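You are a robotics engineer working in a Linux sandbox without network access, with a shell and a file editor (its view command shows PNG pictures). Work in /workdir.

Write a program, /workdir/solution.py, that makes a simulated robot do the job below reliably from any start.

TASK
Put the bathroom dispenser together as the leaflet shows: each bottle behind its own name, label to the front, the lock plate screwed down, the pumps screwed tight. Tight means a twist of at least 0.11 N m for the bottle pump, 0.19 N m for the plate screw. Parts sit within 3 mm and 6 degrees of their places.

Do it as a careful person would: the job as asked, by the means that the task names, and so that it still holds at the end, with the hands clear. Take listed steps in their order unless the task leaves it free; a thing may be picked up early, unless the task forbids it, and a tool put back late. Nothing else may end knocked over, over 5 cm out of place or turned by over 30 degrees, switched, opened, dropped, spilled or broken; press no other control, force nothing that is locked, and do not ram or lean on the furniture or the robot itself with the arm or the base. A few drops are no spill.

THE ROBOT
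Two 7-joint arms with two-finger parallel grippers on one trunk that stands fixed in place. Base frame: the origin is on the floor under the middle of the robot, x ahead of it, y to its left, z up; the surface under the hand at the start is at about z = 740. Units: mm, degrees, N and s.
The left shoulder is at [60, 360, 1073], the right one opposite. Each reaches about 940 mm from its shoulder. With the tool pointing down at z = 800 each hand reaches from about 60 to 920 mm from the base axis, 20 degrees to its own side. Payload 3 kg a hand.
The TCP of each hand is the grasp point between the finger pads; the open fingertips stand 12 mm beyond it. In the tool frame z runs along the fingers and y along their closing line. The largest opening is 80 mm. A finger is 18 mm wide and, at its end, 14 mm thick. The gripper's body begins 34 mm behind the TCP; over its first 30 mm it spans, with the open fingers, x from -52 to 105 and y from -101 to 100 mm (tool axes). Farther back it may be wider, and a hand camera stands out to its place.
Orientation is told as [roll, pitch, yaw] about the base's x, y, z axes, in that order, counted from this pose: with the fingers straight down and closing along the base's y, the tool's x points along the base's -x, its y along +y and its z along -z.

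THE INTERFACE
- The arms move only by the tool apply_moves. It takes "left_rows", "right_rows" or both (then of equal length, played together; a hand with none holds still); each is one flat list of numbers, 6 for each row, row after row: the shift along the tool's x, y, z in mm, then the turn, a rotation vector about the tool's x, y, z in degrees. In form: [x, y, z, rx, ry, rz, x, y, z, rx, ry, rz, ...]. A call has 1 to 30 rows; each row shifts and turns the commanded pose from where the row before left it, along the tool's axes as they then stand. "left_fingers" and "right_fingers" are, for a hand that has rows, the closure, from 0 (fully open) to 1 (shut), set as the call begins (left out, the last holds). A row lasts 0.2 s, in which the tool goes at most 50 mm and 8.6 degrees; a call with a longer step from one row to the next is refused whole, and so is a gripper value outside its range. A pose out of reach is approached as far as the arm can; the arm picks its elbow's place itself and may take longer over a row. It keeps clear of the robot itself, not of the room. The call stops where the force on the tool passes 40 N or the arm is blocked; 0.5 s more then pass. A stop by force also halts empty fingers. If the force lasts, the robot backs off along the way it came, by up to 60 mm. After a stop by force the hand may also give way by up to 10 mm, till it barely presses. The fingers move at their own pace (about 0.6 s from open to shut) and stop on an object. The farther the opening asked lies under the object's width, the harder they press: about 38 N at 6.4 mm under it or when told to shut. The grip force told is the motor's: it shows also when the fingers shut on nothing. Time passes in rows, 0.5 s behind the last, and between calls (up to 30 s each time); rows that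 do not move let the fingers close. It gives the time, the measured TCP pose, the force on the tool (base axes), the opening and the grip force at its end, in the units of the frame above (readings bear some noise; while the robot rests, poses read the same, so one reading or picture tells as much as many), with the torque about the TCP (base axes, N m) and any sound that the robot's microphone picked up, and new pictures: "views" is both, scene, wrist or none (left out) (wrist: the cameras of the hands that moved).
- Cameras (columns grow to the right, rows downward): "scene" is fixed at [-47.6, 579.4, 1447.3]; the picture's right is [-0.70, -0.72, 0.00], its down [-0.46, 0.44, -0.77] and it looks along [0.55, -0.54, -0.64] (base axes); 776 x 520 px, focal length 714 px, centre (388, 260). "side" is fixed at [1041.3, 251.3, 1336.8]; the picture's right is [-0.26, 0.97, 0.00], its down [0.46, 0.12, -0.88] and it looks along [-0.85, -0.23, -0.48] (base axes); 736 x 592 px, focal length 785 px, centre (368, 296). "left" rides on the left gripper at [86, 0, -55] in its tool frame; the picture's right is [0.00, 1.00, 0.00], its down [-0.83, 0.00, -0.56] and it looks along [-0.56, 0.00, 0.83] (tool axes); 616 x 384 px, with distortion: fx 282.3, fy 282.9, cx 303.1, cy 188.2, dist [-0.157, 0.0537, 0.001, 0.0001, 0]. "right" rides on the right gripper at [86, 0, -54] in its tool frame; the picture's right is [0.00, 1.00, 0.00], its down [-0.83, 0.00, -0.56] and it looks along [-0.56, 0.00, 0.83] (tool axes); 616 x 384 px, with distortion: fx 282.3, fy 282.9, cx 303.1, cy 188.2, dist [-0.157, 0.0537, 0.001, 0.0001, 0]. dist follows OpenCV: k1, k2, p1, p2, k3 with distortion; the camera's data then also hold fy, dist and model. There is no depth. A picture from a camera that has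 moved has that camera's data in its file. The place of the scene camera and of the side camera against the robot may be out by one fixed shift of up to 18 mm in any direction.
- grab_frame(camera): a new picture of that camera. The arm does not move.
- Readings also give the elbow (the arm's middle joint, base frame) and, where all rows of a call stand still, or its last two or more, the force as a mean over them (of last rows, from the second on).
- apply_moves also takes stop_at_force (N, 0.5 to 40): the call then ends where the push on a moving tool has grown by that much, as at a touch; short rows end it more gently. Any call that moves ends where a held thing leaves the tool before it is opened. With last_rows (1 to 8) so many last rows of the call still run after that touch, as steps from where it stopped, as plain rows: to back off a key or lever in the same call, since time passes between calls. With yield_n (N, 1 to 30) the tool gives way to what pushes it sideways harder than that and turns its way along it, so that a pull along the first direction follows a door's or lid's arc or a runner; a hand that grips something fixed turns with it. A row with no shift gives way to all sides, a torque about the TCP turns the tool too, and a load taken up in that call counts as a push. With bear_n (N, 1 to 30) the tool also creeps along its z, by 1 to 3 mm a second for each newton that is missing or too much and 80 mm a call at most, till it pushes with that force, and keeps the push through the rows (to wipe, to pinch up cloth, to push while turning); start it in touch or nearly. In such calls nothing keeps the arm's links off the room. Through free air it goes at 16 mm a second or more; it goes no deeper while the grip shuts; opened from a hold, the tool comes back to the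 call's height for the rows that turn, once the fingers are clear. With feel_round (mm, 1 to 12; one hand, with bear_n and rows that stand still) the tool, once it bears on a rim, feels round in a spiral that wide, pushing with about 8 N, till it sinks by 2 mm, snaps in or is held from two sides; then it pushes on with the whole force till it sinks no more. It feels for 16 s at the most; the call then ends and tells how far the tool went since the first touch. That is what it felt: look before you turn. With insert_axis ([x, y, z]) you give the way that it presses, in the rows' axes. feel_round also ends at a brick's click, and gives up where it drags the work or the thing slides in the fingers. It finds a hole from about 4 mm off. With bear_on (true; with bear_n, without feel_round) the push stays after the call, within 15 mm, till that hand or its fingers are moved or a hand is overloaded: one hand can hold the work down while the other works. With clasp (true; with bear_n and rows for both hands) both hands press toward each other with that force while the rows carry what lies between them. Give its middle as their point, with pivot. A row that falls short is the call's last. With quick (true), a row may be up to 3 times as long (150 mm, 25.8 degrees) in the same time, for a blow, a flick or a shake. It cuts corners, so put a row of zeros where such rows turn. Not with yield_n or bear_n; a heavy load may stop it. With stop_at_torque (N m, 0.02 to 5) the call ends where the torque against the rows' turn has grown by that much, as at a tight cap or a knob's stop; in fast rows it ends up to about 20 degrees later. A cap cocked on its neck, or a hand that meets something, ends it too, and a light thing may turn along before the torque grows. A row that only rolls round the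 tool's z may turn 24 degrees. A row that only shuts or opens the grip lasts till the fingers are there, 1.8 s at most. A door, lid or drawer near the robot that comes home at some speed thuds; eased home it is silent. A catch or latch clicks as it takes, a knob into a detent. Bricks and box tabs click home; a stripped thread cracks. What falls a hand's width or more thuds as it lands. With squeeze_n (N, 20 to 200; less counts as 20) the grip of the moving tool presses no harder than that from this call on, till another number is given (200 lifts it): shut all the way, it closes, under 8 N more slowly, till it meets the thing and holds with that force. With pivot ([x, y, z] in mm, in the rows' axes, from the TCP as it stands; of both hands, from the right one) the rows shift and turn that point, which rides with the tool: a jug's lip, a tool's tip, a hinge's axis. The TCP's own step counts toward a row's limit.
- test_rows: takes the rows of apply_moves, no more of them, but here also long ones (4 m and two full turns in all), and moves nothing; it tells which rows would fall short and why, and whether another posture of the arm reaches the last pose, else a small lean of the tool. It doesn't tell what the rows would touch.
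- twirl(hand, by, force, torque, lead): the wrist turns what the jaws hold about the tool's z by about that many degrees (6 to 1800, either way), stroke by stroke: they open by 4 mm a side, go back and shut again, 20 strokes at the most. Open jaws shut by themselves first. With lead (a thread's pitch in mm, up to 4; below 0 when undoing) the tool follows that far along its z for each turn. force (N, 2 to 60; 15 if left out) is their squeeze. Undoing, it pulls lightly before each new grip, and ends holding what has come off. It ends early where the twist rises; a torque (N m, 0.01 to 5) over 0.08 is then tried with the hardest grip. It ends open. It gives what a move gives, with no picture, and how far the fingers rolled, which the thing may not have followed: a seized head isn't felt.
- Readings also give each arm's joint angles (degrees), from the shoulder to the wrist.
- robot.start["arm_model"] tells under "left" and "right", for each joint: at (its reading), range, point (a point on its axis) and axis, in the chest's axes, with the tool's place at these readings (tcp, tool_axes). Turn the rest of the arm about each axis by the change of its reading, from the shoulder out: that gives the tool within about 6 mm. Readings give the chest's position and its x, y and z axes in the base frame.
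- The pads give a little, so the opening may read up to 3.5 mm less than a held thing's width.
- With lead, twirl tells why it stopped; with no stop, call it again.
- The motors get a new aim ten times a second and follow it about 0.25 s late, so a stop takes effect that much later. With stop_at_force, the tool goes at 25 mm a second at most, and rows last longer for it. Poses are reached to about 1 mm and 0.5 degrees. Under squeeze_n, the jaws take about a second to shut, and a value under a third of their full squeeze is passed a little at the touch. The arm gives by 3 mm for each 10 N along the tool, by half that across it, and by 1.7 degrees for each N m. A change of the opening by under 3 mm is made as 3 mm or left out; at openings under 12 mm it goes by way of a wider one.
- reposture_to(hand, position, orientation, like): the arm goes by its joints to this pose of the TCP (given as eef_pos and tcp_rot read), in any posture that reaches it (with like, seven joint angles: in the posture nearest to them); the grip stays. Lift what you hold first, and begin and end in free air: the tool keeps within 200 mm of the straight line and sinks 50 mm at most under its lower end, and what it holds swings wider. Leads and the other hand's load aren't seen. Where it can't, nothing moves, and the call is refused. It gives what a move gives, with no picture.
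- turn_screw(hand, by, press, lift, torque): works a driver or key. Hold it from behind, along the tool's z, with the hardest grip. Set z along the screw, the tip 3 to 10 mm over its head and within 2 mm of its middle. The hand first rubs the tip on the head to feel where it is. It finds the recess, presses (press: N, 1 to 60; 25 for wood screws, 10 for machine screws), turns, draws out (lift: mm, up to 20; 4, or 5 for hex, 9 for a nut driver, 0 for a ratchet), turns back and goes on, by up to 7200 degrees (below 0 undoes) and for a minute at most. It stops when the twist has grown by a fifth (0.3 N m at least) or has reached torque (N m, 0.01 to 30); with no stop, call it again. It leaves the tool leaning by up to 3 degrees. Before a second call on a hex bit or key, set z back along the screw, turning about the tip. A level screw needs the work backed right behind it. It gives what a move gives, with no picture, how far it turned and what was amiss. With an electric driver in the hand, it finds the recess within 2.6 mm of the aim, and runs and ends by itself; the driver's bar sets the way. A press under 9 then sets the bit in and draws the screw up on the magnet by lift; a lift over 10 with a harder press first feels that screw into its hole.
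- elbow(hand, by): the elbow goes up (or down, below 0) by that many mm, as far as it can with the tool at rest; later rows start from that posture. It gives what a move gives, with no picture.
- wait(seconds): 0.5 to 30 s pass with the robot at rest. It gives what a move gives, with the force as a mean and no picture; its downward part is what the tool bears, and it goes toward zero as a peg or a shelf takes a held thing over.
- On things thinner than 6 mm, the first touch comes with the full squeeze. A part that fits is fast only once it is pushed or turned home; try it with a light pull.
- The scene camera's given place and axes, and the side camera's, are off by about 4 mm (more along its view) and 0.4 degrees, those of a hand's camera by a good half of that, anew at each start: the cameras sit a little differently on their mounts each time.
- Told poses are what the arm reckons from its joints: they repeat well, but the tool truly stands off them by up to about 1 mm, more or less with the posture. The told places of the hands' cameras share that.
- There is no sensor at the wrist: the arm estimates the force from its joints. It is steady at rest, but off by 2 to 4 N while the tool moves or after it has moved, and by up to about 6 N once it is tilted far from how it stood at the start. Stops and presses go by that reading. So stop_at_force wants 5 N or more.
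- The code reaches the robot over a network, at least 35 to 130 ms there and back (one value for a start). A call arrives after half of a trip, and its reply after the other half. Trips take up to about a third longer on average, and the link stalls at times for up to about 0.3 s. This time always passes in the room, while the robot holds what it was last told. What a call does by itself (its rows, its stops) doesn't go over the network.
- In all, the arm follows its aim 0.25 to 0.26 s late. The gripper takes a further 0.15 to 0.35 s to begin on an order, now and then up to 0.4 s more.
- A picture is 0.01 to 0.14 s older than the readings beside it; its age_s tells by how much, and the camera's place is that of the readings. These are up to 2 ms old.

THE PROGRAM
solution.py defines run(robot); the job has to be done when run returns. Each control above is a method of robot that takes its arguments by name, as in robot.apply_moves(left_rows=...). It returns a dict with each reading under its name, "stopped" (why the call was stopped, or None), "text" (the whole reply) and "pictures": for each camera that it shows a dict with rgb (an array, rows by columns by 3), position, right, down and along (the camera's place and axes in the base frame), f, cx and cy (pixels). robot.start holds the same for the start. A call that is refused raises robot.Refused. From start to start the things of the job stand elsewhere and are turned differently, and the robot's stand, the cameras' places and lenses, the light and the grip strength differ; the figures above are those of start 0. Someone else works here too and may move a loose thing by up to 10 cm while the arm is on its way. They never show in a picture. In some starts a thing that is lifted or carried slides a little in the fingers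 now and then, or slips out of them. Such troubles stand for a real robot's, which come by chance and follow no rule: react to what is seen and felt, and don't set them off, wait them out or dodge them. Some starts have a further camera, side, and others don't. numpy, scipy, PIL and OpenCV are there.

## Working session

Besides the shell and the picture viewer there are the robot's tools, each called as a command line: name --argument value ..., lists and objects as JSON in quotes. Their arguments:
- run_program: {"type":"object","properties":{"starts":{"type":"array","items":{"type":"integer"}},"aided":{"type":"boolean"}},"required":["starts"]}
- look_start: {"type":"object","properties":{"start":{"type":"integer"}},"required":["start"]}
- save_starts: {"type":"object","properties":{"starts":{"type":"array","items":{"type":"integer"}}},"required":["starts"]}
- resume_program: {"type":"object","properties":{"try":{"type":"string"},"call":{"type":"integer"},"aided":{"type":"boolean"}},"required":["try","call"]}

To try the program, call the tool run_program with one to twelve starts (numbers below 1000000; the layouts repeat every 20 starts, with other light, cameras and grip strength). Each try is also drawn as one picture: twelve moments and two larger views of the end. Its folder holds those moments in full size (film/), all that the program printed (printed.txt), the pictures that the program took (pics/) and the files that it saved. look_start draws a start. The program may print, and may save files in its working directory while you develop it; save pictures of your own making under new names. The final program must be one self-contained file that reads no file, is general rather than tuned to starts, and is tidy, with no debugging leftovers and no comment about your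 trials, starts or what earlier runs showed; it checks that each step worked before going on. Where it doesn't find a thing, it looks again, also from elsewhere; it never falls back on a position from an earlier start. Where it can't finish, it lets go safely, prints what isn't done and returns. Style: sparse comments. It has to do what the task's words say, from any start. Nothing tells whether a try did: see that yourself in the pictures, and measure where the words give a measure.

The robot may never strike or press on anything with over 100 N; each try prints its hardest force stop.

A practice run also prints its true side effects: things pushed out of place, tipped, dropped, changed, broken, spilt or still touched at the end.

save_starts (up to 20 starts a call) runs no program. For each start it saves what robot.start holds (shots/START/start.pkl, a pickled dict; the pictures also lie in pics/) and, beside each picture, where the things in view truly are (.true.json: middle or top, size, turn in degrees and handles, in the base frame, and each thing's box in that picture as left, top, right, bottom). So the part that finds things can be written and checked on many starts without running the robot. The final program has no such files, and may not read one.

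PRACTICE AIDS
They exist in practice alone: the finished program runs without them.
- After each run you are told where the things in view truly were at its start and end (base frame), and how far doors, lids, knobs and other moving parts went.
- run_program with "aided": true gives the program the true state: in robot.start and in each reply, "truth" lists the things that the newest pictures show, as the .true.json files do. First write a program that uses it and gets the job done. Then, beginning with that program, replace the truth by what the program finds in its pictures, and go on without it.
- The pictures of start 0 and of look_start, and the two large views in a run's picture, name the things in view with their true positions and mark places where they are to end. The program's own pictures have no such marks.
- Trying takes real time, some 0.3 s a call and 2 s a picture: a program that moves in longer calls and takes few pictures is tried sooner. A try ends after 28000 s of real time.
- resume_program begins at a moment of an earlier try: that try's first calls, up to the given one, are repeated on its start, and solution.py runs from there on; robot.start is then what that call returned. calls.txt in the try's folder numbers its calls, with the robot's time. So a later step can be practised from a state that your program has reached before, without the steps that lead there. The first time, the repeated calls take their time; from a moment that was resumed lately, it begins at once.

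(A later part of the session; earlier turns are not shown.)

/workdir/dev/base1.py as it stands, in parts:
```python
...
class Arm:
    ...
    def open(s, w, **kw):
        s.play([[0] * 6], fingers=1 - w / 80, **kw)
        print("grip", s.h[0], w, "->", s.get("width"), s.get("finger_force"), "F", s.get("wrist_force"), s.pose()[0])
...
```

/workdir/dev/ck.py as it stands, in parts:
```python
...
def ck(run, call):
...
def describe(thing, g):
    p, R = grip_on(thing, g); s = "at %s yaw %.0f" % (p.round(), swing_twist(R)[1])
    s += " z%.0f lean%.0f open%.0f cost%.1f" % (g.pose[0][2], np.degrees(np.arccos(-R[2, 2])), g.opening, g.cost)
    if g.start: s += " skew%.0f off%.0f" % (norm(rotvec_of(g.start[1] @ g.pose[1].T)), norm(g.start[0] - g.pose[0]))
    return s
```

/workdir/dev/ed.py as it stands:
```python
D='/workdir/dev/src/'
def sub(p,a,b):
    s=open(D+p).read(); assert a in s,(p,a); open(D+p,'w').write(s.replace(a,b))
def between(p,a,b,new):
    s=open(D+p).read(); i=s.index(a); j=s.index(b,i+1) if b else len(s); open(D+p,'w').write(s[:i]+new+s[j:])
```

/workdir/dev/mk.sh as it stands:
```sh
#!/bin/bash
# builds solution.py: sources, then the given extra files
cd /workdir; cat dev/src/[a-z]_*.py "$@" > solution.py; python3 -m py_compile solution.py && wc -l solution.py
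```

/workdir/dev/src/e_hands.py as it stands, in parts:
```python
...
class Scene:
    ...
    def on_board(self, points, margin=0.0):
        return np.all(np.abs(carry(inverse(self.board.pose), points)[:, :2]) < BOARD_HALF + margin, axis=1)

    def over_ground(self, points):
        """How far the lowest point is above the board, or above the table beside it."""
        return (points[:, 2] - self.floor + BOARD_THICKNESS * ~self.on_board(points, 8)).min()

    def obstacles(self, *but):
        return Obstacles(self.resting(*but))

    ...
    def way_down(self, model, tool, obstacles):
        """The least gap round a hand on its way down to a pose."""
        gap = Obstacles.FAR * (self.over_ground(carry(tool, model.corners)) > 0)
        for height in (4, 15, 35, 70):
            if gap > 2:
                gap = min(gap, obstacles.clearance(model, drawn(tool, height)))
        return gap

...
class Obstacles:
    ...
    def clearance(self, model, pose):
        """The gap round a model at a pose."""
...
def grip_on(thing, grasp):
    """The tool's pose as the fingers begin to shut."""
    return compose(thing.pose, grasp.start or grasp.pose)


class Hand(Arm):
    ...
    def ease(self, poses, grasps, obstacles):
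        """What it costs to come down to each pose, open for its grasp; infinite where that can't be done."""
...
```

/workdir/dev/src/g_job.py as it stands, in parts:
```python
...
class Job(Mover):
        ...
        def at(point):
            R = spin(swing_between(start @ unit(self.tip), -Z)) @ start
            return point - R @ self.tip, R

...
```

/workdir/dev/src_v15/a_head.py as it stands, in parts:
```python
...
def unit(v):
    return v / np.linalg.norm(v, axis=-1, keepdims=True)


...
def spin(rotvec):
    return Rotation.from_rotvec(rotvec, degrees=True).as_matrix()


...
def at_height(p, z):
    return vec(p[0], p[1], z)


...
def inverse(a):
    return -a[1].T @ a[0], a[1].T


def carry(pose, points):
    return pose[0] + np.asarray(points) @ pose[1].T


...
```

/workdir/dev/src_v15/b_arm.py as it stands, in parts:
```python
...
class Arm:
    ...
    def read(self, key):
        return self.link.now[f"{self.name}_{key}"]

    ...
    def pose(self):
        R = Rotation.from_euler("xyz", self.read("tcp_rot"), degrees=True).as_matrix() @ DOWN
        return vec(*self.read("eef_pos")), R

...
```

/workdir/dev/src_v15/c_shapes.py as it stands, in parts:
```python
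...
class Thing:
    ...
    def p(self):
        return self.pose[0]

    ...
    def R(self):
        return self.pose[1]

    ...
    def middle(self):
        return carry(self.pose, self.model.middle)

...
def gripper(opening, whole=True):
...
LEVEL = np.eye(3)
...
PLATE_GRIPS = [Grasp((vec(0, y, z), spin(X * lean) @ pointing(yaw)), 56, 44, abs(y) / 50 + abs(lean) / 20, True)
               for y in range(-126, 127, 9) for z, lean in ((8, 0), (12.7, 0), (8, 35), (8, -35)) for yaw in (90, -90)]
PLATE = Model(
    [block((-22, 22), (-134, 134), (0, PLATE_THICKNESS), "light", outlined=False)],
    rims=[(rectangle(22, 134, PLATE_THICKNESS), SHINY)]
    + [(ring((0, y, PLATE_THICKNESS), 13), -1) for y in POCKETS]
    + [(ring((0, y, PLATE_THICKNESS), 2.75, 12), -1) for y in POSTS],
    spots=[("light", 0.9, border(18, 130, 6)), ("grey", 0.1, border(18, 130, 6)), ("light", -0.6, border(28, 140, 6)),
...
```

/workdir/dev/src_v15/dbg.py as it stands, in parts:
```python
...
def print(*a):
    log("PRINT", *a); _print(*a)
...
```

```bash
cd /workdir; for r in runs/05[136]_* runs/069_* runs/072_* runs/075_*; do awk -v r=$(basename $r) '/=====/{step=$0; sub(/^ *[0-9]+ ===== /,"",step); sub(/ call.*/,"",step)} /^ *[0-9]+ # (pick|hover|park|shed|hand_over|lower|put_in|set_down)/{last=$3} />> stopped.*left the tool/{print r, $1, step, "|", last, "|", $7, $8}' $r/log.txt; done | cut -c1-120
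```

```text
051_start72 830 tighten the right screw | hand_over | (right hand):
051_start79 799 tighten the right screw | hand_over | (left hand):
051_start79 920 tighten the right screw | hand_over | (left hand):
051_start79 975 tighten the right screw | hand_over | (left hand):
053_start83 820 tighten the right screw | hand_over | (right hand):
053_start83 932 tighten the right screw | hand_over | (right hand):
053_start83 1133 put the screwdriver back | hover | (right hand):
053_start84 873 tighten the right screw | hand_over | (right hand):
053_start84 1486 put the screwdriver back | hover | (right hand):
053_start84 1558 put the screwdriver back | hover | (right hand):
053_start85 234 seat the shower gel bottle | hover | (left hand):
053_start86 1314 put a pump on the shampoo bottle | hover | (right hand):
053_start89 122 seat the lotion bottle | hover | (right hand):
053_start89 131 seat the lotion bottle | hover | (right hand):
053_start89 673 put in the left screw | hover | (left hand):
053_start89 1475 tighten the right screw | hand_over | (left hand):
053_start89 1615 tighten the left screw | hand_over | (right hand):
056_start90 231 seat the shower gel bottle | pick | (right hand):
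056_start92 287 seat the shower gel bottle | hover | (left hand):
056_start93 189 seat the shampoo bottle | hover | (left hand):
056_start93 359 seat the shower gel bottle | hover | (left hand):
056_start95 253 seat the shower gel bottle | hover | (left hand):
056_start95 1055 tighten the left screw | hand_over | (right hand):
056_start95 1539 put a pump on the shower gel bottle | hover | (right hand):
056_start95 1585 put a pump on the shower gel bottle | hover | (right hand):
056_start97 212 seat the shower gel bottle | pick | (right hand):
056_start97 537 put in the left screw | hover | (left hand):
056_start97 1098 tighten the left screw | set_down | (left hand):
056_start97 1234 tighten the left screw | hand_over | (right hand):
056_start99 1011 put the screwdriver back | hand_over | (right hand):
069_start100 974 tighten the right screw | hand_over | (right hand):
069_start100 1413 tighten the right screw | hand_over | (left hand):
069_start101 285 seat the shower gel bottle | hover | (left hand):
069_start101 1027 tighten the right screw | hand_over | (right hand):
069_start101 1094 tighten the right screw | hand_over | (right hand):
069_start101 1148 tighten the right screw | hand_over | (right hand):
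069_start101 1244 tighten the right screw | hand_over | (right hand):
069_start101 1412 tighten the right screw | hand_over | (right hand):
069_start102 269 seat the shower gel bottle | hover | (left hand):
069_start102 944 put the screwdriver back | hand_over | (right hand):
069_start103 117 seat the lotion bottle | hover | (right hand):
069_start103 191 seat the lotion bottle | hover | (right hand):
069_start103 939 tighten the right screw | hand_over | (left hand):
069_start106 237 seat the shower gel bottle | hover | (left hand):
069_start106 898 tighten the right screw | hand_over | (left hand):
072_start113 1138 put a pump on the shower gel bottle | hover | (right hand):
072_start113 1212 put a pump on the shower gel bottle | set_down | (right hand):
072_start113 1528 put a pump on the shampoo bottle | set_down | (right hand):
072_start113 1606 put a pump on the shampoo bottle | hover | (left hand):
072_start115 177 seat the shampoo bottle | hover | (left hand):
072_start117 174 seat the shampoo bottle | hover | (left hand):
072_start117 282 seat the shower gel bottle | pick | (right hand):
072_start117 464 put in the right screw | hover | (right hand):
072_start119 806 tighten the right screw | hand_over | (right hand):
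072_start119 899 tighten the right screw | hand_over | (right hand):
072_start119 1129 tighten the right screw | hand_over | (left hand):
072_start119 1264 tighten the left screw | hand_over | (right hand):
072_start119 1981 put a pump on the shower gel bottle | hover | (right hand):
075_start124 360 put in the right screw | hover | (right hand):
075_start124 716 put in the right screw | hover | (left hand):
075_start125 203 seat the shower gel bottle | pick | (right hand):
075_start125 247 take the lock plate | pick | (right hand):
075_start125 248 take the lock plate | pick | (right hand):
075_start125 410 put in the right screw | hover | (right hand):
075_start125 1632 put a pump on the shampoo bottle | hover | (right hand):
075_start125 1684 put a pump on the shampoo bottle | hover | (right hand):
075_start127 899 put the screwdriver back | hand_over | (right hand):
075_start127 1347 put a pump on the shampoo bottle | pick | (right hand):
075_start128 839 tighten the right screw | hand_over | (right hand):
075_start130 246 seat the shower gel bottle | pick | (right hand):
```

```bash
cd /workdir; grep -n "def fit_area" -A42 dev/src/d_vision.py; X="settle\| view \|fit " W=170 dev/lg.sh 075_start130 180 420 | head -50
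```

```text
329:def fit_area(thing, views, others):
330-    """Like `fit`, for a thing that is too small and shiny to go by its edges."""
331-    patches = [Patch(view, thing.middle, 56, others) for view in views if view.sees(thing.marks, others, thing).mean() > 0.6]
332-    places, best = thing.middle + lattice(*[np.arange(-9, 9.1, 0.5)] * 2, 0), (0, thing.pose)
333-    for turn in range(-180, 180, 5 if thing.lies else 360) if patches else ():
334-        R = spin(Z * turn * thing.lies) @ thing.R
335-        ghost = Thing(thing.model, (thing.middle - R @ thing.model.middle, R))
336-        scores = np.mean([patch.likeness(ghost, places) for patch in patches], axis=0)
337-        scores -= 0.08 * (thing.found and thing.lies and abs(turn) > 45)
338-        if scores.max() > best[0]:
339-            best = scores.max(), (places[scores.argmax()] - R @ thing.model.middle, R)
340-    thing.match, thing.pose = ramp(best[0], 0.45, 0.95), best[1]
341-    return thing.match
342-
343-
344-def shank_offset(screw, view):
345-    """How far to one side the shank of a screw in the fingers shows against the bright plate."""
346-    across = np.linspace(-3.4, 3.4, 18)
347-    points = carry(screw.pose, lattice(0, 0, range(-15, -10)))[:, None] + across[:, None] * view.hand.R[:, 1]
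348-    shade = sample(view.shade, view.project(points)).mean(0)
349-    return np.average(across, weights=ramp(shade.max() - shade, 0.15, 0.6) + 1e-3)
350-
351-
352-def tip_of(guess, axis, view):
353-    """Where the screwdriver's black tip shows. Its shaft mirrors the board, and may be darker or paler than that."""
354-    ray = unit(guess - view.eye[0])
355-    across = unit(np.cross(axis, ray))
356-    v, u = np.mgrid[-11:17.1:0.25, -14:14.1:0.25]
357-    points = guess + u[..., None] * across + v[..., None] * np.cross(across, ray)
358-    patch = sample(view.shade, view.project(points))
359-    v, u = np.mgrid[-3:9.1:0.25, -6:6.1:0.25]
360-    bit = np.abs(u) < np.minimum(2.7, 1.6 * v + 0.4)
361-    shapes = [cv2.GaussianBlur(np.float32(bit & part), (0, 0), 3) for part in (v > 2.8, v < 2.8)]
362-    basis, scales = np.linalg.qr(np.reshape([np.ones_like(u), u, v, *shapes], (5, -1)).T)
363-    shaft, cap = (cv2.matchTemplate(patch, np.float32(basis[:, k] * np.sign(scales[k, k])).reshape(u.shape), cv2.TM_CCORR)
364-                  for k in (3, 4))
365-    i, j = np.unravel_index(np.hypot(shaft, 1.5 * np.minimum(cap, 0)).argmax(), cap.shape)
366-    if cap[i, j] > -3:
367-        raise Trouble("the screwdriver's bit does not show where it should")
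368-    return points[12 + i, 24 + j]
369-
370-
371-def centre_of(model, guess, view, name, least=GOOD_MATCH):
 183 faces shampoo bottle yaw 17 {90: 0.03, 180: 0.03, 270: 0.3} | err -0.1 0.4 -0.2 tyaw -73 tilt 0
 183 plan shampoo bottle ('1.06', 'right', 'yaw 17') 0.4s
 187 # pick shampoo bottle call 92
 201 sink -> False r [365. 266.3 853.8] [-0.1, 0.1, 16.6] F [-1.4, -1.5, 3.8] Tz 0.07 w 66.0
 203 shut w 50.1
 203 close_on -> None r [365. 266.2 853.9] [-0.1, 0.1, 16.2] F [-1.4, -1.1, 4.0] Tz 0.07 w 50.1
 203 is_caught -> False r [365. 266.2 853.9] [-0.1, 0.1, 16.2] F [-1.4, -1.1, 4.0] Tz 0.07 w 50.1
 204 # hover call 102
 204 low way [365.1 265.6 883.8] [441.7 20.3 883.8] [441.7 20.3 919.8] [511.7 20.3 919.8] [511.7 20.3 919.8]
 220 sink -> False r [512. 18.6 868.7] [-0.1, -1.2, 89.8] F [-1.7, -1.7, 2.1] Tz 0.07 w 50.0
 221 sink -> True r [512.3 19.1 866. ] [0.1, -0.9, 89.8] F [-1.1, -0.7, 2.1] Tz 0.0 w 50.0
 221 lower -> 0.5 r [512.3 19.1 866. ] [0.1, -0.9, 89.8] F [-1.1, -0.7, 2.1] Tz 0.0 w 50.0
 228 faces shampoo bottle yaw 0 {0: 0.33} | err -0.5 0.4 -0.2 tyaw 0 tilt 0
 228 ===== take the lock plate call 118
 228 # take_plate call 118
 230 plan lock plate ('0.79', 'right', 'yaw 90') 0.1s
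 230 plan lock plate ('0.79', 'right', 'yaw 90') 0.1s
 230 # pick lock plate call 120
 240 sink -> False r [407.1 -49.5 771.5] [0.1, 0.1, 90.1] F [-0.1, -0.9, 5.5] Tz 0.05 w 60.0
 242 shut w 43.7
 242 close_on -> None r [407. -49.4 771.6] [0.1, 0.0, 90.1] F [-1.6, -1.6, 9.0] Tz 0.08 w 43.7
 242 is_caught -> False r [407. -49.4 771.6] [0.1, 0.0, 90.1] F [-1.6, -1.6, 9.0] Tz 0.08 w 43.7
 243 ===== seat the shower gel bottle call 129
 243 # seat_bottle shower gel bottle call 129
 246 >> stopped in row 11 (right hand): the held thing left the tool
 246 PRINT Could not seat the shower gel bottle: the right arm was stopped: stopped in row 11 (right hand): the held thing left the tool
 278 # spot lock plate call 150
 286 ===== take the lock plate call 152
 286 # take_plate call 152
 288 plan lock plate None 0.0s
 288 # shift lock plate call 154
 288 plan lock plate None 0.0s
 288 # shift lock plate call 154
 288 plan lock plate None 0.0s
 288 # sweep lock plate call 154
 288 # push lock plate call 154
 320 sink -> False r [ 501.9 -360.8 771.7] [0.2, -20.0, 134.7] F [-0.9, -1.8, 2.6] Tz 0.03 w 0.0
 322 sink -> False r [ 501.9 -361. 765.7] [0.1, -20.0, 134.7] F [-1.3, -1.9, 3.0] Tz 0.11 w 0.0
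 324 sink -> False r [ 481.5 -339.4 769.5] [0.1, -19.5, 134.7] F [4.3, -7.4, 7.4] Tz 0.06 w 0.0
 330 plan lock plate None 0.0s
 330 PRINT Could not take the lock plate: no hand can get at the lock plate.
 345 ===== take the lock plate call 181
 345 # take_plate call 181
 352 plan lock plate None 0.0s
 352 # shift lock plate call 183
 352 plan lock plate None 0.0s
 352 # shift lock plate call 183
 352 plan lock plate None 0.0s
 352 # sweep lock plate call 183
 352 # push lock plate call 183
```

```bash
cd /workdir; ls runs/075_start130/film | head -20; cat dev/show.py | head -20
```

```text
00_0s.png
01_22s.png
02_59s.png
03_88s.png
04_117s.png
05_147s.png
06_210s.png
07_260s.png
08_345s.png
09_457s.png
10_668s.png
11_765s.png
# show.py run view[:name] ... : overlays of the fits made on those views
exec(open('/workdir/dev/lab.py').read())
run=sys.argv[1]; F=fits(run); ims=[]; sc=float(os.environ.get('SC',1)); size=os.environ.get('SIZE'); gain=float(os.environ.get('GAIN',1))
for a in sys.argv[2:]:
    n,_,name=a.partition(':'); n=int(n)
    fs=[f for f in F if n in f['views'] and name in f['name']]
    if not fs: ims.append(draw(load(run,n),[],sc=sc,text=str(n),gain=gain)); continue
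    last={f['name']:f for f in fs}; ts=[]; 
    held=[f for f in last.values() if f['held']]
    T={k:Thing(model_of(k),f['after'],k) for k,f in last.items()}
    v=load(run,n,fs[-1]['error'],T[held[0]['name']] if held else None)
    o=[Thing(model_of(k),p,k) for k,p in fs[-1]['others'] if k not in T or (k in('screw','pump'))]
    t=T[fs[-1]['name']]
    at=t.at(*eval(os.environ['AT'])) if 'AT' in os.environ else t.middle
    ims.append(draw(v,list(T.values()) if not os.environ.get('RAW') else [],sc=sc,others=o,crop=at if size else None,size=size and tuple(map(int,size.split('x'))),text='%d %s'%(n,' '.join('%s %.2f'%(k[:6],f['match']) for k,f in last.items())),gain=gain))
grid(ims,int(os.environ.get('COLS',2)),'m1.png')
```

View /workdir/runs/075_start130/film/08_345s.png

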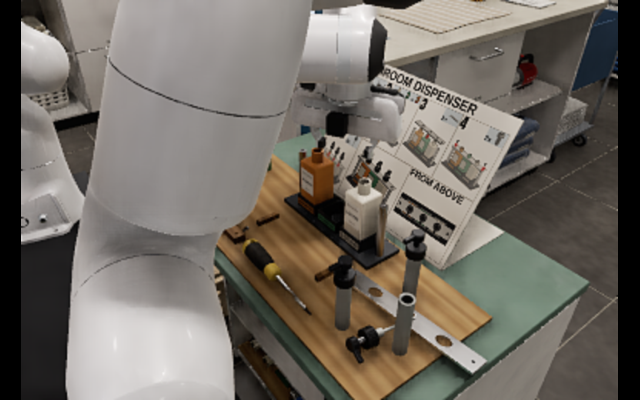

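View /workdir/runs/075_start130/film/11_765s.png

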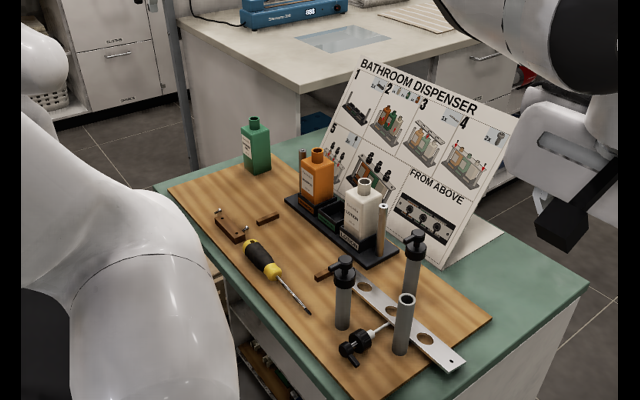

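```bash
cd /workdir; cat > /tmp/a1.py <<'E'
exec(open('/workdir/dev/ck.py').read())
job = ck('075_start130',152)
pl=job.plate; B=job.board
print('board',B.p.round(),B.yaw,'plate rel',carry(inverse(B.pose),pl.p).round(),pl.R.round(2))
for t in job.pumps: print(t.name,t.found,carry(inverse(B.pose),t.p).round(),t.R[:,2].round(2),t.yaw)
ob=job.scene.obstacles(pl)
ahead=unit(at_height(pl.R[:,1]*np.sign(pl.R[1,1]),0))
print('plate clearance along', [round(ob.clearance(PLATE,(pl.p+w*ahead+18*Z,pl.R)),1) for w in range(0,200,10)])
tools=[grip_on(pl,g) for g in PLATE_GRIPS]
for h in job.hands:
    c=h.ease(tools,PLATE_GRIPS,ob)
    print(h.name,[(describe(pl,g),round(x,1)) for g,x in zip(PLATE_GRIPS,c) if np.isfinite(x)][:10])
for g,t in zip(PLATE_GRIPS,tools):
    gap=job.scene.way_down(gripper(g.opening),t,ob); cl=ob.clearance(gripper(g.opening),t)
    if cl>2: print(g.pose[0],describe(pl,g),'gap',round(gap,1),'clear',round(cl,1),'ground',round(job.scene.over_ground(carry(t,gripper(g.opening).corners)),1))
E
python /tmp/a1.py 2>&1 | cut -c1-250 | head -60
```

```text
board [428. -50. 750.] 0.08755412729087532 plate rel [  26. -264.    4.] [[ 0.97 -0.11  0.22]
 [ 0.11  0.99  0.02]
 [-0.22  0.    0.98]]
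pump True [  59. -225.  113.] [0. 0. 1.] 0.08755412729087522
pump True [ -73. -258.   16.] [-1.    0.07  0.  ] 86.21804588452058
pump True [ -71. -205.  113.] [0. 0. 1.] 0.08755412729087522
plate clearance along [np.float64(1.1), np.float64(1.1), np.float64(1.1), np.float64(1.1), np.float64(1.1), np.float64(1.1), np.float64(1.1), np.float64(1.1), np.float64(1.0), np.float64(1.0), np.float64(1.0), np.float64(1.0), np.float64(1.0), np.flo
right [('at [ 470. -439.  762.] yaw 97 z8 lean13 open56 cost2.5', np.float64(0.0)), ('at [ 470. -439.  762.] yaw -83 z8 lean13 open56 cost2.5', np.float64(0.0)), ('at [ 471. -438.  767.] yaw 97 z13 lean13 open56 cost2.5', np.float64(0.0)), ('at [ 471
left []
[   0. -126.    8.] at [ 470. -439.  762.] yaw 97 z8 lean13 open56 cost2.5 gap 30.0 clear 30.0 ground 1.2
[   0. -126.    8.] at [ 470. -439.  762.] yaw -83 z8 lean13 open56 cost2.5 gap 30.0 clear 30.0 ground 1.2
[   0.  -126.    12.7] at [ 471. -438.  767.] yaw 97 z13 lean13 open56 cost2.5 gap 30.0 clear 30.0 ground 5.8
[   0.  -126.    12.7] at [ 471. -438.  767.] yaw -83 z13 lean13 open56 cost2.5 gap 30.0 clear 30.0 ground 5.8
[   0. -126.    8.] at [ 470. -439.  762.] yaw 93 z8 lean37 open56 cost4.3 gap 0.0 clear 30.0 ground -3.7
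[   0. -126.    8.] at [ 470. -439.  762.] yaw -87 z8 lean37 open56 cost4.3 gap 0.0 clear 30.0 ground -2.0
[   0. -117.    8.] at [ 469. -430.  762.] yaw 97 z8 lean13 open56 cost2.3 gap 30.0 clear 30.0 ground 1.2
[   0. -117.    8.] at [ 469. -430.  762.] yaw -83 z8 lean13 open56 cost2.3 gap 27.8 clear 27.9 ground 1.2
[   0.  -117.    12.7] at [ 470. -429.  767.] yaw 97 z13 lean13 open56 cost2.3 gap 30.0 clear 30.0 ground 5.8
[   0.  -117.    12.7] at [ 470. -429.  767.] yaw -83 z13 lean13 open56 cost2.3 gap 27.8 clear 27.9 ground 5.8
[   0. -117.    8.] at [ 469. -430.  762.] yaw 93 z8 lean37 open56 cost4.1 gap 0.0 clear 30.0 ground -3.6
[   0. -117.    8.] at [ 469. -430.  762.] yaw -87 z8 lean37 open56 cost4.1 gap 0.0 clear 30.0 ground -2.0
[   0. -108.    8.] at [ 468. -421.  762.] yaw 97 z8 lean13 open56 cost2.2 gap 30.0 clear 30.0 ground 1.2
[   0. -108.    8.] at [ 468. -421.  762.] yaw -83 z8 lean13 open56 cost2.2 gap 18.8 clear 18.9 ground 1.2
[   0.  -108.    12.7] at [ 469. -421.  767.] yaw 97 z13 lean13 open56 cost2.2 gap 30.0 clear 30.0 ground 5.8
[   0.  -108.    12.7] at [ 469. -421.  767.] yaw -83 z13 lean13 open56 cost2.2 gap 18.8 clear 18.9 ground 5.8
[   0. -108.    8.] at [ 468. -421.  762.] yaw 93 z8 lean37 open56 cost3.9 gap 0.0 clear 30.0 ground -3.6
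[   0. -108.    8.] at [ 468. -421.  762.] yaw -87 z8 lean37 open56 cost3.9 gap 0.0 clear 30.0 ground -2.0
[  0. -99.   8.] at [ 467. -412.  762.] yaw 97 z8 lean13 open56 cost2.0 gap 30.0 clear 30.0 ground 1.2
[  0. -99.   8.] at [ 467. -412.  762.] yaw -83 z8 lean13 open56 cost2.0 gap 9.8 clear 9.9 ground 1.2
[  0.  -99.   12.7] at [ 468. -412.  767.] yaw 97 z13 lean13 open56 cost2.0 gap 30.0 clear 30.0 ground 5.8
[  0.  -99.   12.7] at [ 468. -412.  767.] yaw -83 z13 lean13 open56 cost2.0 gap 9.8 clear 9.9 ground 5.8
[  0. -99.   8.] at [ 467. -412.  762.] yaw 93 z8 lean37 open56 cost3.7 gap 0.0 clear 30.0 ground -3.6
[  0. -99.   8.] at [ 467. -412.  762.] yaw -87 z8 lean37 open56 cost3.7 gap 0.0 clear 30.0 ground -1.9
[  0. -90.   8.] at [ 466. -403.  762.] yaw 97 z8 lean13 open56 cost1.8 gap 0.0 clear 22.7 ground -8.7
[  0. -90.   8.] at [ 466. -403.  762.] yaw -83 z8 lean13 open56 cost1.8 gap 0.0 clear 5.4 ground -8.7
[  0.  -90.   12.7] at [ 467. -403.  767.] yaw 97 z13 lean13 open56 cost1.8 gap 0.0 clear 25.2 ground -4.1
[  0. -90.   8.] at [ 466. -403.  762.] yaw 93 z8 lean37 open56 cost3.5 gap 0.0 clear 28.8 ground -3.6
[  0. -90.   8.] at [ 466. -403.  762.] yaw -87 z8 lean37 open56 cost3.5 gap 0.0 clear 28.8 ground -1.9
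[  0. -81.   8.] at [ 465. -394.  762.] yaw 97 z8 lean13 open56 cost1.6 gap 0.0 clear 19.6 ground -8.7
[  0.  -81.   12.7] at [ 466. -394.  767.] yaw 97 z13 lean13 open56 cost1.6 gap 0.0 clear 22.1 ground -4.1
[  0. -81.   8.] at [ 465. -394.  762.] yaw 93 z8 lean37 open56 cost3.4 gap 0.0 clear 21.5 ground -11.9
[  0. -81.   8.] at [ 465. -394.  762.] yaw -87 z8 lean37 open56 cost3.4 gap 0.0 clear 21.5 ground -11.9
[  0. -72.   8.] at [ 464. -385.  762.] yaw 97 z8 lean13 open56 cost1.4 gap 0.0 clear 13.0 ground -8.7
[  0.  -72.   12.7] at [ 465. -385.  767.] yaw 97 z13 lean13 open56 cost1.4 gap 0.0 clear 13.1 ground -4.1
[  0. -72.   8.] at [ 464. -385.  762.] yaw 93 z8 lean37 open56 cost3.2 gap 0.0 clear 16.1 ground -11.9
[  0. -72.   8.] at [ 464. -385.  762.] yaw -87 z8 lean37 open56 cost3.2 gap 0.0 clear 16.1 ground -11.9
[  0. -63.   8.] at [ 463. -376.  762.] yaw 97 z8 lean13 open56 cost1.3 gap 0.0 clear 4.1 ground -8.7
[  0.  -63.   12.7] at [ 464. -376.  767.] yaw 97 z13 lean13 open56 cost1.3 gap 0.0 clear 4.2 ground -4.1
[  0. -63.   8.] at [ 463. -376.  762.] yaw 93 z8 lean37 open56 cost3.0 gap 0.0 clear 11.4 ground -11.9
[  0. -63.   8.] at [ 463. -376.  762.] yaw -87 z8 lean37 open56 cost3.0 gap 0.0 clear 11.4 ground -11.9
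[  0. -54.   8.] at [ 462. -367.  762.] yaw 93 z8 lean37 open56 cost2.8 gap 0.0 clear 7.7 ground -11.9
[  0. -54.   8.] at [ 462. -367.  762.] yaw -87 z8 lean37 open56 cost2.8 gap 0.0 clear 7.7 ground -11.9
[  0. -45.   8.] at [ 461. -358.  762.] yaw 93 z8 lean37 open56 cost2.6 gap 0.0 clear 5.9 ground -11.9
[  0. -45.   8.] at [ 461. -358.  762.] yaw -87 z8 lean37 open56 cost2.6 gap 0.0 clear 2.5 ground -11.9
[  0. -36.   8.] at [ 460. -349.  762.] yaw 93 z8 lean37 open56 cost2.5 gap 0.0 clear 4.0 ground -11.9
```

```bash
cd /workdir; cat dev/mc.py; sed -n 1,108p dev/src/a_head.py | grep -n "def pointing" -A8;  grep -n "def drawn" -A6 dev/src/*.py; grep -n "^Grasp\|^Side" dev/src/*.py
```

```text
# mc.py KIND N SEED [-v]: random resting poses of a dropped thing; can the step still be done (kinematic mock)?
import sys; ARGS=sys.argv[1:]; __name__='mc'
exec(open('/workdir/dev/mock.py').read())
import builtins, contextlib, io
USED=[]
for name in ('shift','sweep','stand_up','gather'):
    def w(f,name=name):
        def g(self,t,*a):
            p=t.p; r=f(self,t,*a); USED.append(name[:2]+('' if norm(p-t.p)>1 else '-')); return r
        return g
    setattr(Mover,name,w(getattr(Mover,name)))
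def state(kind,n,rng):
    m,job=setup(n,rng); job.survey(); H=job.holder
    order=sorted(job.bottles,key=job.pocket.get); order=[order[0],order[2],order[1]]
    k=rng.integers(3) if kind=='bottle' else 2+rng.integers(2) if kind=='plate' else 3
    for b in order[:k]: b.pose=H.seat(0,job.pocket[b],POCKET_FLOOR).pose; b.pass_to(H); job.done.add(b)
    if kind=='bottle':
        if k==2: job.take_plate()
        return m,job,order[k],partial(job.seat_bottle,order[k])
    if kind=='plate': return m,job,job.plate,job.take_plate
    job.plate.pose=H.seat(0,0,POST_HEIGHT).pose; job.plate.pass_to(H); job.done.add(job.plate)
    for s,y in list(zip(job.screws,POSTS[::-1]))[:1 if kind=='screw' else 2]:
        s.carrier=None; s.pose=job.plate.seat(0,y,9).pose; s.pass_to(job.plate); job.screw_in[y]=s; job.proud[s]=0
    if kind=='screw': job.screws[1].carrier=None; return m,job,job.screws[1],partial(job.start_screw,POSTS[0])
    if kind=='driver': job.driver_home=Thing(DRIVER,job.driver.pose); return m,job,job.driver,partial(job.take_driver,job.screws[0])
    job.done.update(job.screws)
    for p,b in zip(job.pumps[:2],order[:2]): p.carrier=None; p.pose=b.seat(0,0,137).pose; p.pass_to(b); job.pump_on[b]=p
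    job.pumps[2].carrier=None; return m,job,job.pumps[2],partial(job.set_pump,order[2])
def case(kind,seed):
    rng=np.random.default_rng(seed); n=int(rng.integers(20)); m,job,t,step=state(kind,n,rng)
    obs=job.scene.obstacles(t); stances=[s for s in t.model.stances if (s[0][2,2]<0.7 or kind=='plate') and abs(s[1]+(t.model.corners@s[0][2]).min())<3]
    while 1:
        tilt,h,_=stances[rng.integers(len(stances))]
        R=spin(Z*rng.uniform(0,360))@tilt
        c=job.board.at(rng.normal(-15,65),rng.normal({'pump':-120,'bottle':80,'screw':60}.get(kind,0),130),0)
        if '-n' in ARGS: c=job.holder.at(-42-abs(rng.normal(0,22)),rng.uniform(-160,160),0)
        if '-u' in ARGS: R,h=LEVEL,16
        t.pose=(at_height(c-R@t.model.middle,750+h),R)
        if job.scene.on_board(t.middle[None],-8).all() and job.scene.on_board(t.corners,20).all() and obs.clearance(t.model,raised(t.pose,1))>0: break
    where='L%-2d %s yaw %.0f'%(n,(t.middle-job.board.p)[:2].round(),heading(t.R[:,2] if t.lies else t.R[:,0]))
    USED.clear(); why=''; t0=time.time(); m.seen.clear()
    for i in range(4):
        try: step(); why=''; break
        except Trouble as e:
            why=str(e); job.recover(False)
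    bad='; '.join('%s %.0f'%(k[1],v[0]) for k,v in m.seen.items() if 'load hits stands' not in k[1] and 'near' not in k[1] and v[0]<-1)
    return why,'%d %s %s %.0fs %s %s'%(seed,where,' '.join(USED),time.time()-t0,why,bad),bool(bad)
if len(ARGS)>2:
    kind,N,seed=ARGS[0],int(ARGS[1]),int(ARGS[2]); fails=0; sw=0
    for s in range(seed,seed+N):
        why,line,bad=case(kind,s); line=line.replace("hand hits screw","hs"); fails+=bool(why); sw+='sw ' in line
        if why or bad or '-v' in ARGS: print(line,flush=True)
    print(kind,'fails',fails,'of',N,'sweeps',sw)
62:def pointing(yaw, pitch=0.0):
63-    """Tool pointing down at this yaw, then tipped about its own closing line."""
64-    return spin(Z * yaw) @ spin(Y * pitch) @ DOWN
65-
66-
67-def swing_twist(R):
68-    swing = swing_between(-Z, R[:, 2])
69-    return swing, heading((spin(-swing) @ R @ DOWN)[:, 0])
70-
dev/src/a_head.py:92:def drawn(tool, distance):
dev/src/a_head.py-93-    """A tool's pose, moved up as steeply as it can without moving along its closing line."""
dev/src/a_head.py-94-    p, R = tool
dev/src/a_head.py-95-    return p + unit(Z - R[2, 1] * R[:, 1]) * distance, R
dev/src/a_head.py-96-
dev/src/a_head.py-97-
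dev/src/a_head.py-98-def backed(pose, distance):
dev/src/c_shapes.py:46:Grasp = namedtuple("Grasp", "pose opening width cost rough start", defaults=[0.0, False, None])
dev/src/c_shapes.py:48:Side = namedtuple("Side", "station opening width leans back", defaults=[(0,), 0.0])
```

```bash
cd /workdir; cp -r dev/src dev/src_v16; python - <<'E'
exec(open('/workdir/dev/ed.py').read())
s=open('dev/mc.py').read()
s=s.replace("""        if '-u' in ARGS: R,h=LEVEL,16
""","""        if '-u' in ARGS: R,h=spin(X*180),0
        if '-s' in ARGS:
            c=job.board.at(rng.normal(-10,45),rng.normal(-200,60),0); tl=rng.choice([0,0,13,-13])
            R=spin(Z*rng.normal(0,25))@spin(Y*tl); h=22*abs(np.sin(np.radians(tl)))
""").replace("if job.scene.on_board(t.middle[None],-8).all() and job.scene.on_board(t.corners,20).all()","if job.scene.on_board(t.middle[None],-8).all() and job.scene.on_board(t.corners,20+50*('-s' in ARGS)).all()").replace("k=rng.integers(3) if kind=='bottle' else 2+rng.integers(2) if","k=rng.integers(3) if kind=='bottle' else 2+rng.integers(2)*('-s' not in ARGS) if").replace("for i in range(4):\n        try","for i in range(6):\n        try")
open('dev/mc.py','w').write(s)
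E
dev/mk.sh; (timeout 500 python dev/mc.py plate 20 0 -s -v > /tmp/m1.txt 2>&1 &) ; timeout 500 python dev/mc.py plate 20 20 -s -v > /tmp/m2.txt 2>&1; sleep 5; cat /tmp/m1.txt /tmp/m2.txt | cut -c1-170
```

```text
2812 solution.py
0 L17 [   5. -216.] yaw 40 sh- sh- sw sh- sh- sw sh- sh- sw sh 11s  right load hits screwdriver -2; left load hits screwdriver -2; right load hits pump -1
1 L9  [  10. -232.] yaw 9 sh- sh- sw sh- sh- sw sh- sh- sw sh- sh- sw sh- sh- sw sh- sh- sw 49s no hand can get at the lock plate 
2 L16 [ -71. -248.] yaw -53 sh- sh- sw sh- sh- sw- sh- sh- sw- sh- sh- sw- sh- sh- sw- sh- sh- sw- 40s no hand can get at the lock plate left hand hits lock plate -3
3 L16 [   6. -234.] yaw 1 sh- sh- sw- sh- sh- sw- sh- sh- sw- sh- sh- sw- sh- sh- sw- sh- sh- sw- 32s no hand can get at the lock plate 
4 L14 [  27. -274.] yaw 19 sh 5s  
5 L13 [  33. -271.] yaw 18 sh- sh- sw sh- sh- sw sh- sh- sw sh- sh- sw sh- sh- sw sh- sh- sw 54s no hand can get at the lock plate right hand hits lock plate -4
6 L8  [  28. -255.] yaw 5 sh- sh- sw sh- sh- sw- sh- sh- sw- sh- sh- sw- sh- sh- sw- sh- sh- sw- 37s no hand can get at the lock plate 
7 L18 [  24. -272.] yaw 2 sh 4s  
8 L14 [-114. -211.] yaw 22 sh- sh- sw sh- sh- sw sh- sh- sw sh- sh- sw sh- sh- sw sh- sh- sw 58s no hand can get at the lock plate right hand hits lock plate -5
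20 L17 [ -29. -206.] yaw 26 sh- sh- sw- sh- sh- sw- sh- sh- sw- sh- sh- sw- sh- sh- sw- sh- sh- sw- 19s no hand can get at the lock plate 
21 L6  [  12. -252.] yaw 25 sh 5s  
22 L15 [   4. -267.] yaw 19 sh 5s  
23 L0  [ -14. -201.] yaw 29 sh 6s  
24 L7  [ -48. -245.] yaw -24 sh- sh- sw- sh- sh- sw- sh- sh- sw- sh- sh- sw- sh- sh- sw- sh- sh- sw- 21s no hand can get at the lock plate 
25 L10 [ -21. -187.] yaw 30 sh 5s  right load hits screwdriver -2
26 L17 [   5. -257.] yaw 31 sh- sh- sw sh- sh- sw sh- sh- sw sh- sh- sw sh- sh- sw sh- sh- sw 34s no hand can get at the lock plate right hand hits lock plate -3
27 L0  [-111. -219.] yaw 23 sh 13s  
28 L13 [  -8. -236.] yaw 17 sh- sh- sw sh- sh- sw sh- sh- sw sh- sh- sw sh- sh- sw sh 24s  left hand hits lock plate -6; right hsdriver -1
29 L18 [  13. -252.] yaw 8 sh 4s  
30 L2  [  24. -236.] yaw 30 sh- sh- sw sh- sh- sw- sh- sh- sw- sh- sh- sw- sh- sh- sw- sh- sh- sw- 12s no hand can get at the lock plate right hand hits lock plate -3
31 L10 [ -17. -210.] yaw 29 sh- sh- sw- sh- sh- sw- sh- sh- sw- sh- sh- sw- sh- sh- sw- sh- sh- sw- 7s no hand can get at the lock plate 
32 L17 [  13. -271.] yaw 7 sh- sh- sw sh- sh- sw sh- sh- sw sh- sh- sw sh- sh- sw sh- sh- sw 19s no hand can get at the lock plate right hand hits stands -4
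33 L17 [  15. -246.] yaw 14 sh 5s  
34 L1  [  23. -249.] yaw 20 sh- sh- sw sh- sh- sw sh- sh- sw sh- sh- sw sh- sh- sw sh- sh- sw 24s no hand can get at the lock plate right hand hits lock plate -7; right h
35 L2  [ -63. -270.] yaw -42 sh- sh- sw- sh- sh- sw- sh- sh- sw- sh- sh- sw- sh- sh- sw- sh- sh- sw- 53s no hand can get at the lock plate 
36 L7  [  18. -274.] yaw -2 sh- sh- sw sh- sh- sw sh- sh- sw sh- sh- sw sh- sh- sw sh- sh- sw 29s no hand can get at the lock plate 
37 L3  [  24. -255.] yaw 8 sh 3s  
38 L4  [-124. -185.] yaw 9 sh 10s  
39 L19 [ -24. -202.] yaw 26 sh- sh- sw- sh- sh- sw- sh- sh- sw- sh- sh- sw- sh- sh- sw- sh- sh- sw- 3s no hand can get at the lock plate 
plate fails 10 of 20 sweeps 6
```

```bash
cd /workdir; for r in 056_start90 056_start97 072_start117 075_start125 075_start130; do echo "== $r"; awk '/left the tool/&&/>>/{n++; if(n==1){t=$1}} t&&$1<t+260&&(/=====|PRINT|# (shift|sweep|haul|push|spot) /||(/fit lock plate/&&k++<0)){print}' runs/$r/log.txt | cut -c1-130 | head -12; grep -a "fit lock plate" runs/$r/log.txt | awk '$1>240&&$1<420' | awk '{print}' | tail -n +1 | grep "m0\.[7-9]\|m1\.0" | head -1 | cut -c1-150; done; grep -a "left the tool" -B1 -A1 runs/075_start130/calls.txt | cut -c1-300
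```

```text
== 056_start90
 231 PRINT Could not seat the shower gel bottle: the right arm was stopped: stopped in row 10 (right hand): the held thing left th
 246 ===== take the lock plate call 143
 258 # spot lock plate   call 149
 285 # shift lock plate  call 151
 285 # sweep lock plate  call 151
 285 # push lock plate   call 151
 324 PRINT Could not take the lock plate: no hand can get at the lock plate.
 342 ===== take the lock plate call 183
 346 # shift lock plate  call 185
 346 # sweep lock plate  call 185
 346 # push lock plate   call 185
 389 PRINT Could not take the lock plate: no hand can get at the lock plate.
 258   fit lock plate m1.00 v42,43,44 [ 415.2 -169.2  760.8] yaw 0.4 tilt 4.7 d [-1.3 -4.8  1. ] 4.7  | err   0.2   0.6   0.3 tyaw 0 tilt 5
== 056_start97
 212 PRINT Could not seat the shower gel bottle: the right arm was stopped: stopped in row 3 (right hand): the held thing left the
 227 ===== take the lock plate call 132
 238 # spot lock plate   call 138
 254 ===== seat the shower gel bottle call 149
 322 ===== lay the lock plate call 185
 364 ===== put in the right screw call 216
 428 ===== turn in the right screw call 260
 241   fit lock plate m1.00 v42 [560.   -1.1 762.2] yaw -0.1 tilt 0.0 d [ 0.4 -0.   0. ] 0.0  | err   1.0  -1.1   0.7 tyaw 0 tilt 0
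== 072_start117
 174 PRINT Could not seat the shampoo bottle: the left arm was stopped: stopped in row 10 (left hand): the held thing left the too
 189 ===== seat the shampoo bottle call 107
 208 # spot shampoo bottle   call 117
 257 ===== take the lock plate call 146
 281 ===== seat the shower gel bottle call 159
 282 PRINT Could not seat the shower gel bottle: the right arm was stopped: stopped in row 3 (right hand): the held thing left the
 298 ===== take the lock plate call 173
 309 # spot lock plate   call 179
 325 ===== seat the shower gel bottle call 190
 390 ===== lay the lock plate call 222
 429 ===== put in the right screw call 249
 260   fit lock plate m1.00 v50 [558.   -0.4 761.8] yaw 0.1 tilt 0.0 d [ 0. -0.  0.] 0.0  | err   0.0  -0.4   0.3 tyaw 0 tilt 0
== 075_start125
 203 PRINT Could not seat the shower gel bottle: the right arm was stopped: stopped in row 3 (right hand): the held thing left the
 229 # spot lock plate   call 135
 232 ===== take the lock plate call 137
 247 PRINT Could not take the lock plate: the right arm was stopped: stopped in row 2 (right hand): the held thing left the tool; 
 275 # spot lock plate   call 167
 277 ===== take the lock plate call 169
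 292 ===== seat the shower gel bottle call 180
 344 ===== lay the lock plate call 213
 377 ===== put in the right screw call 236
 410 PRINT Could not put in the right screw: the right arm was stopped: stopped in row 16 (right hand): the held thing left the to
 439 # spot screw   call 270
 448 ===== put in the right screw call 272
 242   fit lock plate m0.97 v48 [457.9   0.1 761.8] yaw -0.1 tilt 0.0 d [0.1 0.5 0. ] 0.1  | err  -0.1   0.1   0.3 tyaw 0 tilt 0
== 075_start130
 246 PRINT Could not seat the shower gel bottle: the right arm was stopped: stopped in row 11 (right hand): the held thing left th
 278 # spot lock plate   call 150
 286 ===== take the lock plate call 152
 288 # shift lock plate  call 154
 288 # shift lock plate  call 154
 288 # sweep lock plate  call 154
 288 # push lock plate   call 154
 330 PRINT Could not take the lock plate: no hand can get at the lock plate.
 345 ===== take the lock plate call 181
 352 # shift lock plate  call 183
 352 # shift lock plate  call 183
 352 # sweep lock plate  call 183
 278   fit lock plate m0.99 v42,43,44 [ 454.2 -313.6  754.3] yaw 6.6 tilt 12.5 d [ 0.8  0.4 -7.5] 12.5  | err  -1.3   0.5  -0.3 tyaw 6 tilt 167
```

```bash
cd /workdir; sed -n 1,200p dev/mock.py
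```

```text
# dry run without physics or pictures: checks reach and clearance of the planned moves
exec(open('/workdir/dev/lab.py').read())
import json, traceback
CENTRES={0:(428,50),1:(428,-100),2:(378,-100),3:(378,-50),4:(378,0),5:(478,0),6:(478,50),7:(428,-100),8:(478,-50),9:(528,-100),10:(428,-50),11:(478,-100),12:(428,-100),13:(478,-100),14:(478,-150),15:(478,0),16:(478,-50),17:(578,0),18:(528,-150),19:(528,-150)}
def log(*a):
    if os.environ.get("L") and "low way" in a[0]: print(CUR["step"],*[np.round(x) if not isinstance(x,str) else "" for x in a])
def st(*a): pass
def checkpoint(*a): pass
def vs_truth(t): return ''
NOTES=[]; CUR=dict(step='')
class Mock:
    class Refused(Exception): pass
    def __init__(s,n):
        s.start=pickle.load(open(f'/workdir/shots/{n}/start.pkl','rb')); s.now=dict(s.start); s.job=None; s.width={}; s.strokes=0; s.seen={}
    def note(s,key,value):
        key=(CUR['step'],key)
        if value<s.seen.get(key,(1e9,))[0]: s.seen[key]=(value,)
    def reposture_to(s,hand,position,orientation,like):
        NOTES.append('UW'); s.now.update({hand+'_eef_pos':position,hand+'_tcp_rot':orientation,hand+'_joint angles':like,'stopped':None}); return dict(s.now)
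    def twirl(s,hand,by,force,lead):
        p=s.now[hand+'_eef_pos']; s.now[hand+'_eef_pos']=[p[0],p[1],p[2]-lead*by/360]; return dict(s.now)
    def apply_moves(s,**a):
        h=s.job.left if 'left_rows' in a else s.job.right; n=h.name; rows=np.reshape(a[n+'_rows'],(-1,6)); p,R=h.pose; pivot=vec(*a.get('pivot',(0,0,0)))
        q=np.array([s.now[n+'_joint angles']]); text=''
        if n+'_fingers' in a: s.now[n+'_width']=80*(1-a[n+'_fingers']) if a[n+'_fingers']<1 else s.width.get(n,0)
        obs=[(t,Obstacles([t])) for t in s.job.scene.resting()]
        other=Obstacles([h.other.body])
        for r in rows:
            if not r.any(): continue
            if norm(r[:3])>50 or (norm(r[3:])>8.6 and (norm(r[3:5])>0 or abs(r[5])>24)): raise s.Refused('row too long %s'%r)
            T=R@spin(r[3:]); p,R=p+R@(r[:3]+pivot)-T@pivot,T
            seed=np.array([h.seed(p,R)]); seed[0,6]=h.wrist_angle(p,R,q[0,6])
            Q,room,elb=h.chain.solve(np.array([p,p]),np.array([R,R]),np.vstack([seed,q]),15)
            k=0 if room[0]>5 and abs(Q[0]-q[0]).max()<40 else 1 if room[1]>=0 else 0
            q=Q[k:k+1]
            if 'bear_n' in a and 'pivot' not in a: p=p-Z*r[5]/120
            if room.max()<2:
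                s.note(n+' reach',room.max())
                if os.environ.get('V'): print(CUR['step'],n,p,R[:,2],swing_twist(R)[1],q[0].round())
            for part in h.parts((p,R)):
                for t,o in obs:
                    if t.name=='floor' or norm(t.middle-part.p)<420:
                        g=o.clearance(part.model,part.pose) if part.model is not (h.load and h.load.model) or 'stop_at_force' not in a else 9
                        if g<-2 and t.name=='screw' and os.environ.get('V'): print(CUR['step'],n,p,R[:,2],h.width,t.p,g,[f.name for f in traceback.extract_stack()][-7:-3])
                        if g<0 and t is not CUR.get('target'): s.note('%s %s hits %s'%(n,'load' if h.load and part.model is h.load.model else 'hand',t.name),g)
            g=other.clearance(gripper(round(h.width)),(p,R))
            if g<25: s.note('hands near',g)
        stopped=None
        if 'stop_at_torque' in a: s.strokes+=1; stopped='torque' if s.strokes%2==0 and 'pivot' in a else None
        s.now.update({n+'_eef_pos':p.tolist(),n+'_tcp_rot':Rotation.from_matrix(R@DOWN).as_euler('xyz',degrees=True).tolist(),n+'_joint angles':q[0].tolist(),'stopped':stopped,'text':text,n+'_torque':[0,0,0.5*('bear_n' in a)],n+'_elbow':[0,0,2000]})
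        return dict(s.now)
Hand.view=lambda self: Sight(self.lens,self.pose,self.width,self.in_the_way(self.pose))
def _refit(self,t,v,*a): t.match=1; return 1
Scene.refit=_refit
centre_of=lambda m,g,v,*n: g
Finder.faces=lambda self,b,v:{0:1}
def fit(t,*a,**k): t.match=1; return 1
tip_of=lambda g,*a:g
shank_offset=lambda *a:0
def _rn(self,pump):
    hand,views=self.looker(pump.p),[]
    for _ in range(2): views.append(hand.look_at(ring(pump.at(0, 0, 25), 28), pump, views, distances=(180,), pitches=(12, 5)))
    if not pump.fallen: pump.pose=(pump.p,spin(Z*0))
    return 20
Finder.read_nozzle=_rn
Job.gauge_bit=lambda *a:None
def _lf(self,t):
    if t.model is SCREW and not t.carrier and not t.lies: t.pose=(at_height(t.p,755.2),spin(Z*np.random.uniform(0,360))@spin(Y*78))
    t.found=True; return True
Finder.look_for=_lf
def _rd(self,y,rest): screw=self.screw_in[y]; hand=self.looker(screw.p); hand.reach((screw.p+Z*30,pointing(self.stroke_start(hand,screw))),20); screw.pose=upright(self.plate.at(0,y,9)); self.proud[screw]=rest
Job.run_down=_rd
_close=Hand.close_on
def _c(self,t,g): self.link.robot.width[self.name]=g.width or 6; return _close(self,t,g)
Hand.close_on=_c
_lower=Hand.lower
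def _l(self,pose,*a):
    self.sink(self.holding_at(pose)); return 0.0
Hand.lower=_l
for name in 'seat_bottle take_plate lay_plate start_screw take_driver return_driver tighten_screw set_pump tighten_pump hand_over'.split():
    def w(f,name=name):
        def g(self,*a):
            old=CUR['step']; CUR['step']=name
            r=f(self,*a); CUR['step']=old; return r
        return g
    if hasattr(Job,name): setattr(Job,name,w(getattr(Job,name)))
_take=Mover.take
def _t(self,t,plan):
    CUR['target']=t
    if plan: NOTES.append('%s:%s%.1f'%(t.name[:6],plan.hand.name[0],plan.cost))
    return _take(self,t,plan)
Mover.take=_t
def setup(n,rng):
    m=Mock(n); job=Job(Link(m)); m.job=job; B=vec(*CENTRES[n],750); T={}
    for f in glob.glob(f'/workdir/shots/{n}/pics/*.true.json'):
        J=json.load(open(f))
        for t in (J if isinstance(J,list) else J['things']): T[t['name'],tuple(t['centre'])]=t
    def survey():
        for h in job.hands: h.park()
        job.board.pose=upright(B); job.holder.pose=upright(B+(85,0,0)); job.plate.pose=upright(B+(-20,0,12)); job.driver.pose=(B+(-100,42,16.8),spin(Z*-90)@spin(Y*92.8))
        for b,at,y in zip(job.bottles,((-75,300),(70,290),(-10,205)),POCKETS):
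            t=[t for (k,_),t in T.items() if k.startswith(b.name[:5]) and 'bottle' in k]
            b.pose=upright(at_height(t[0]['centre'],750) if t else B+(*at,0),(t[0]['yaw']+90 if t and not os.environ.get('RND') else rng.uniform(0,360))); job.pocket[b]=y; job.labelled.add(b)
        ly=[t for (k,_),t in T.items() if 'screw' in k and 'driver' not in k and t['tilt']>30]
        for s,at in zip(job.screws,SCREW_HOLES): s.pose=upright(B+(*at,20)); s.pass_to(job.board)
        for s,t in zip(job.screws[::-1],ly): s.carrier=None; s.pose=(at_height(t['centre'],755.2),spin(Z*rng.uniform(0,360))@spin(Y*78))
        for s,at in zip(job.pumps,STANDS): s.pose=upright(B+(*at,113)); s.pass_to(job.board)
        for t in job.scene.things+[job.board]: t.found=True
    job.survey=survey
    return m,job
if __name__=='__main__':
  for n in map(int,sys.argv[1:]):
    m,job=setup(n,np.random.default_rng(n+int(os.environ.get('RND',0)))); NOTES.clear(); t0=time.time()
    try: job.assemble()
    except Exception as e: print('   EXC',traceback.format_exc()[-400:] if not isinstance(e,Trouble) else e)
    print('L%d %s %.0fs'%(n,CENTRES[n],time.time()-t0),' '.join(NOTES))
    print('    ','; '.join('%s: %s %.0f'%(*k,v[0]) for k,v in m.seen.items()),flush=True)
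```

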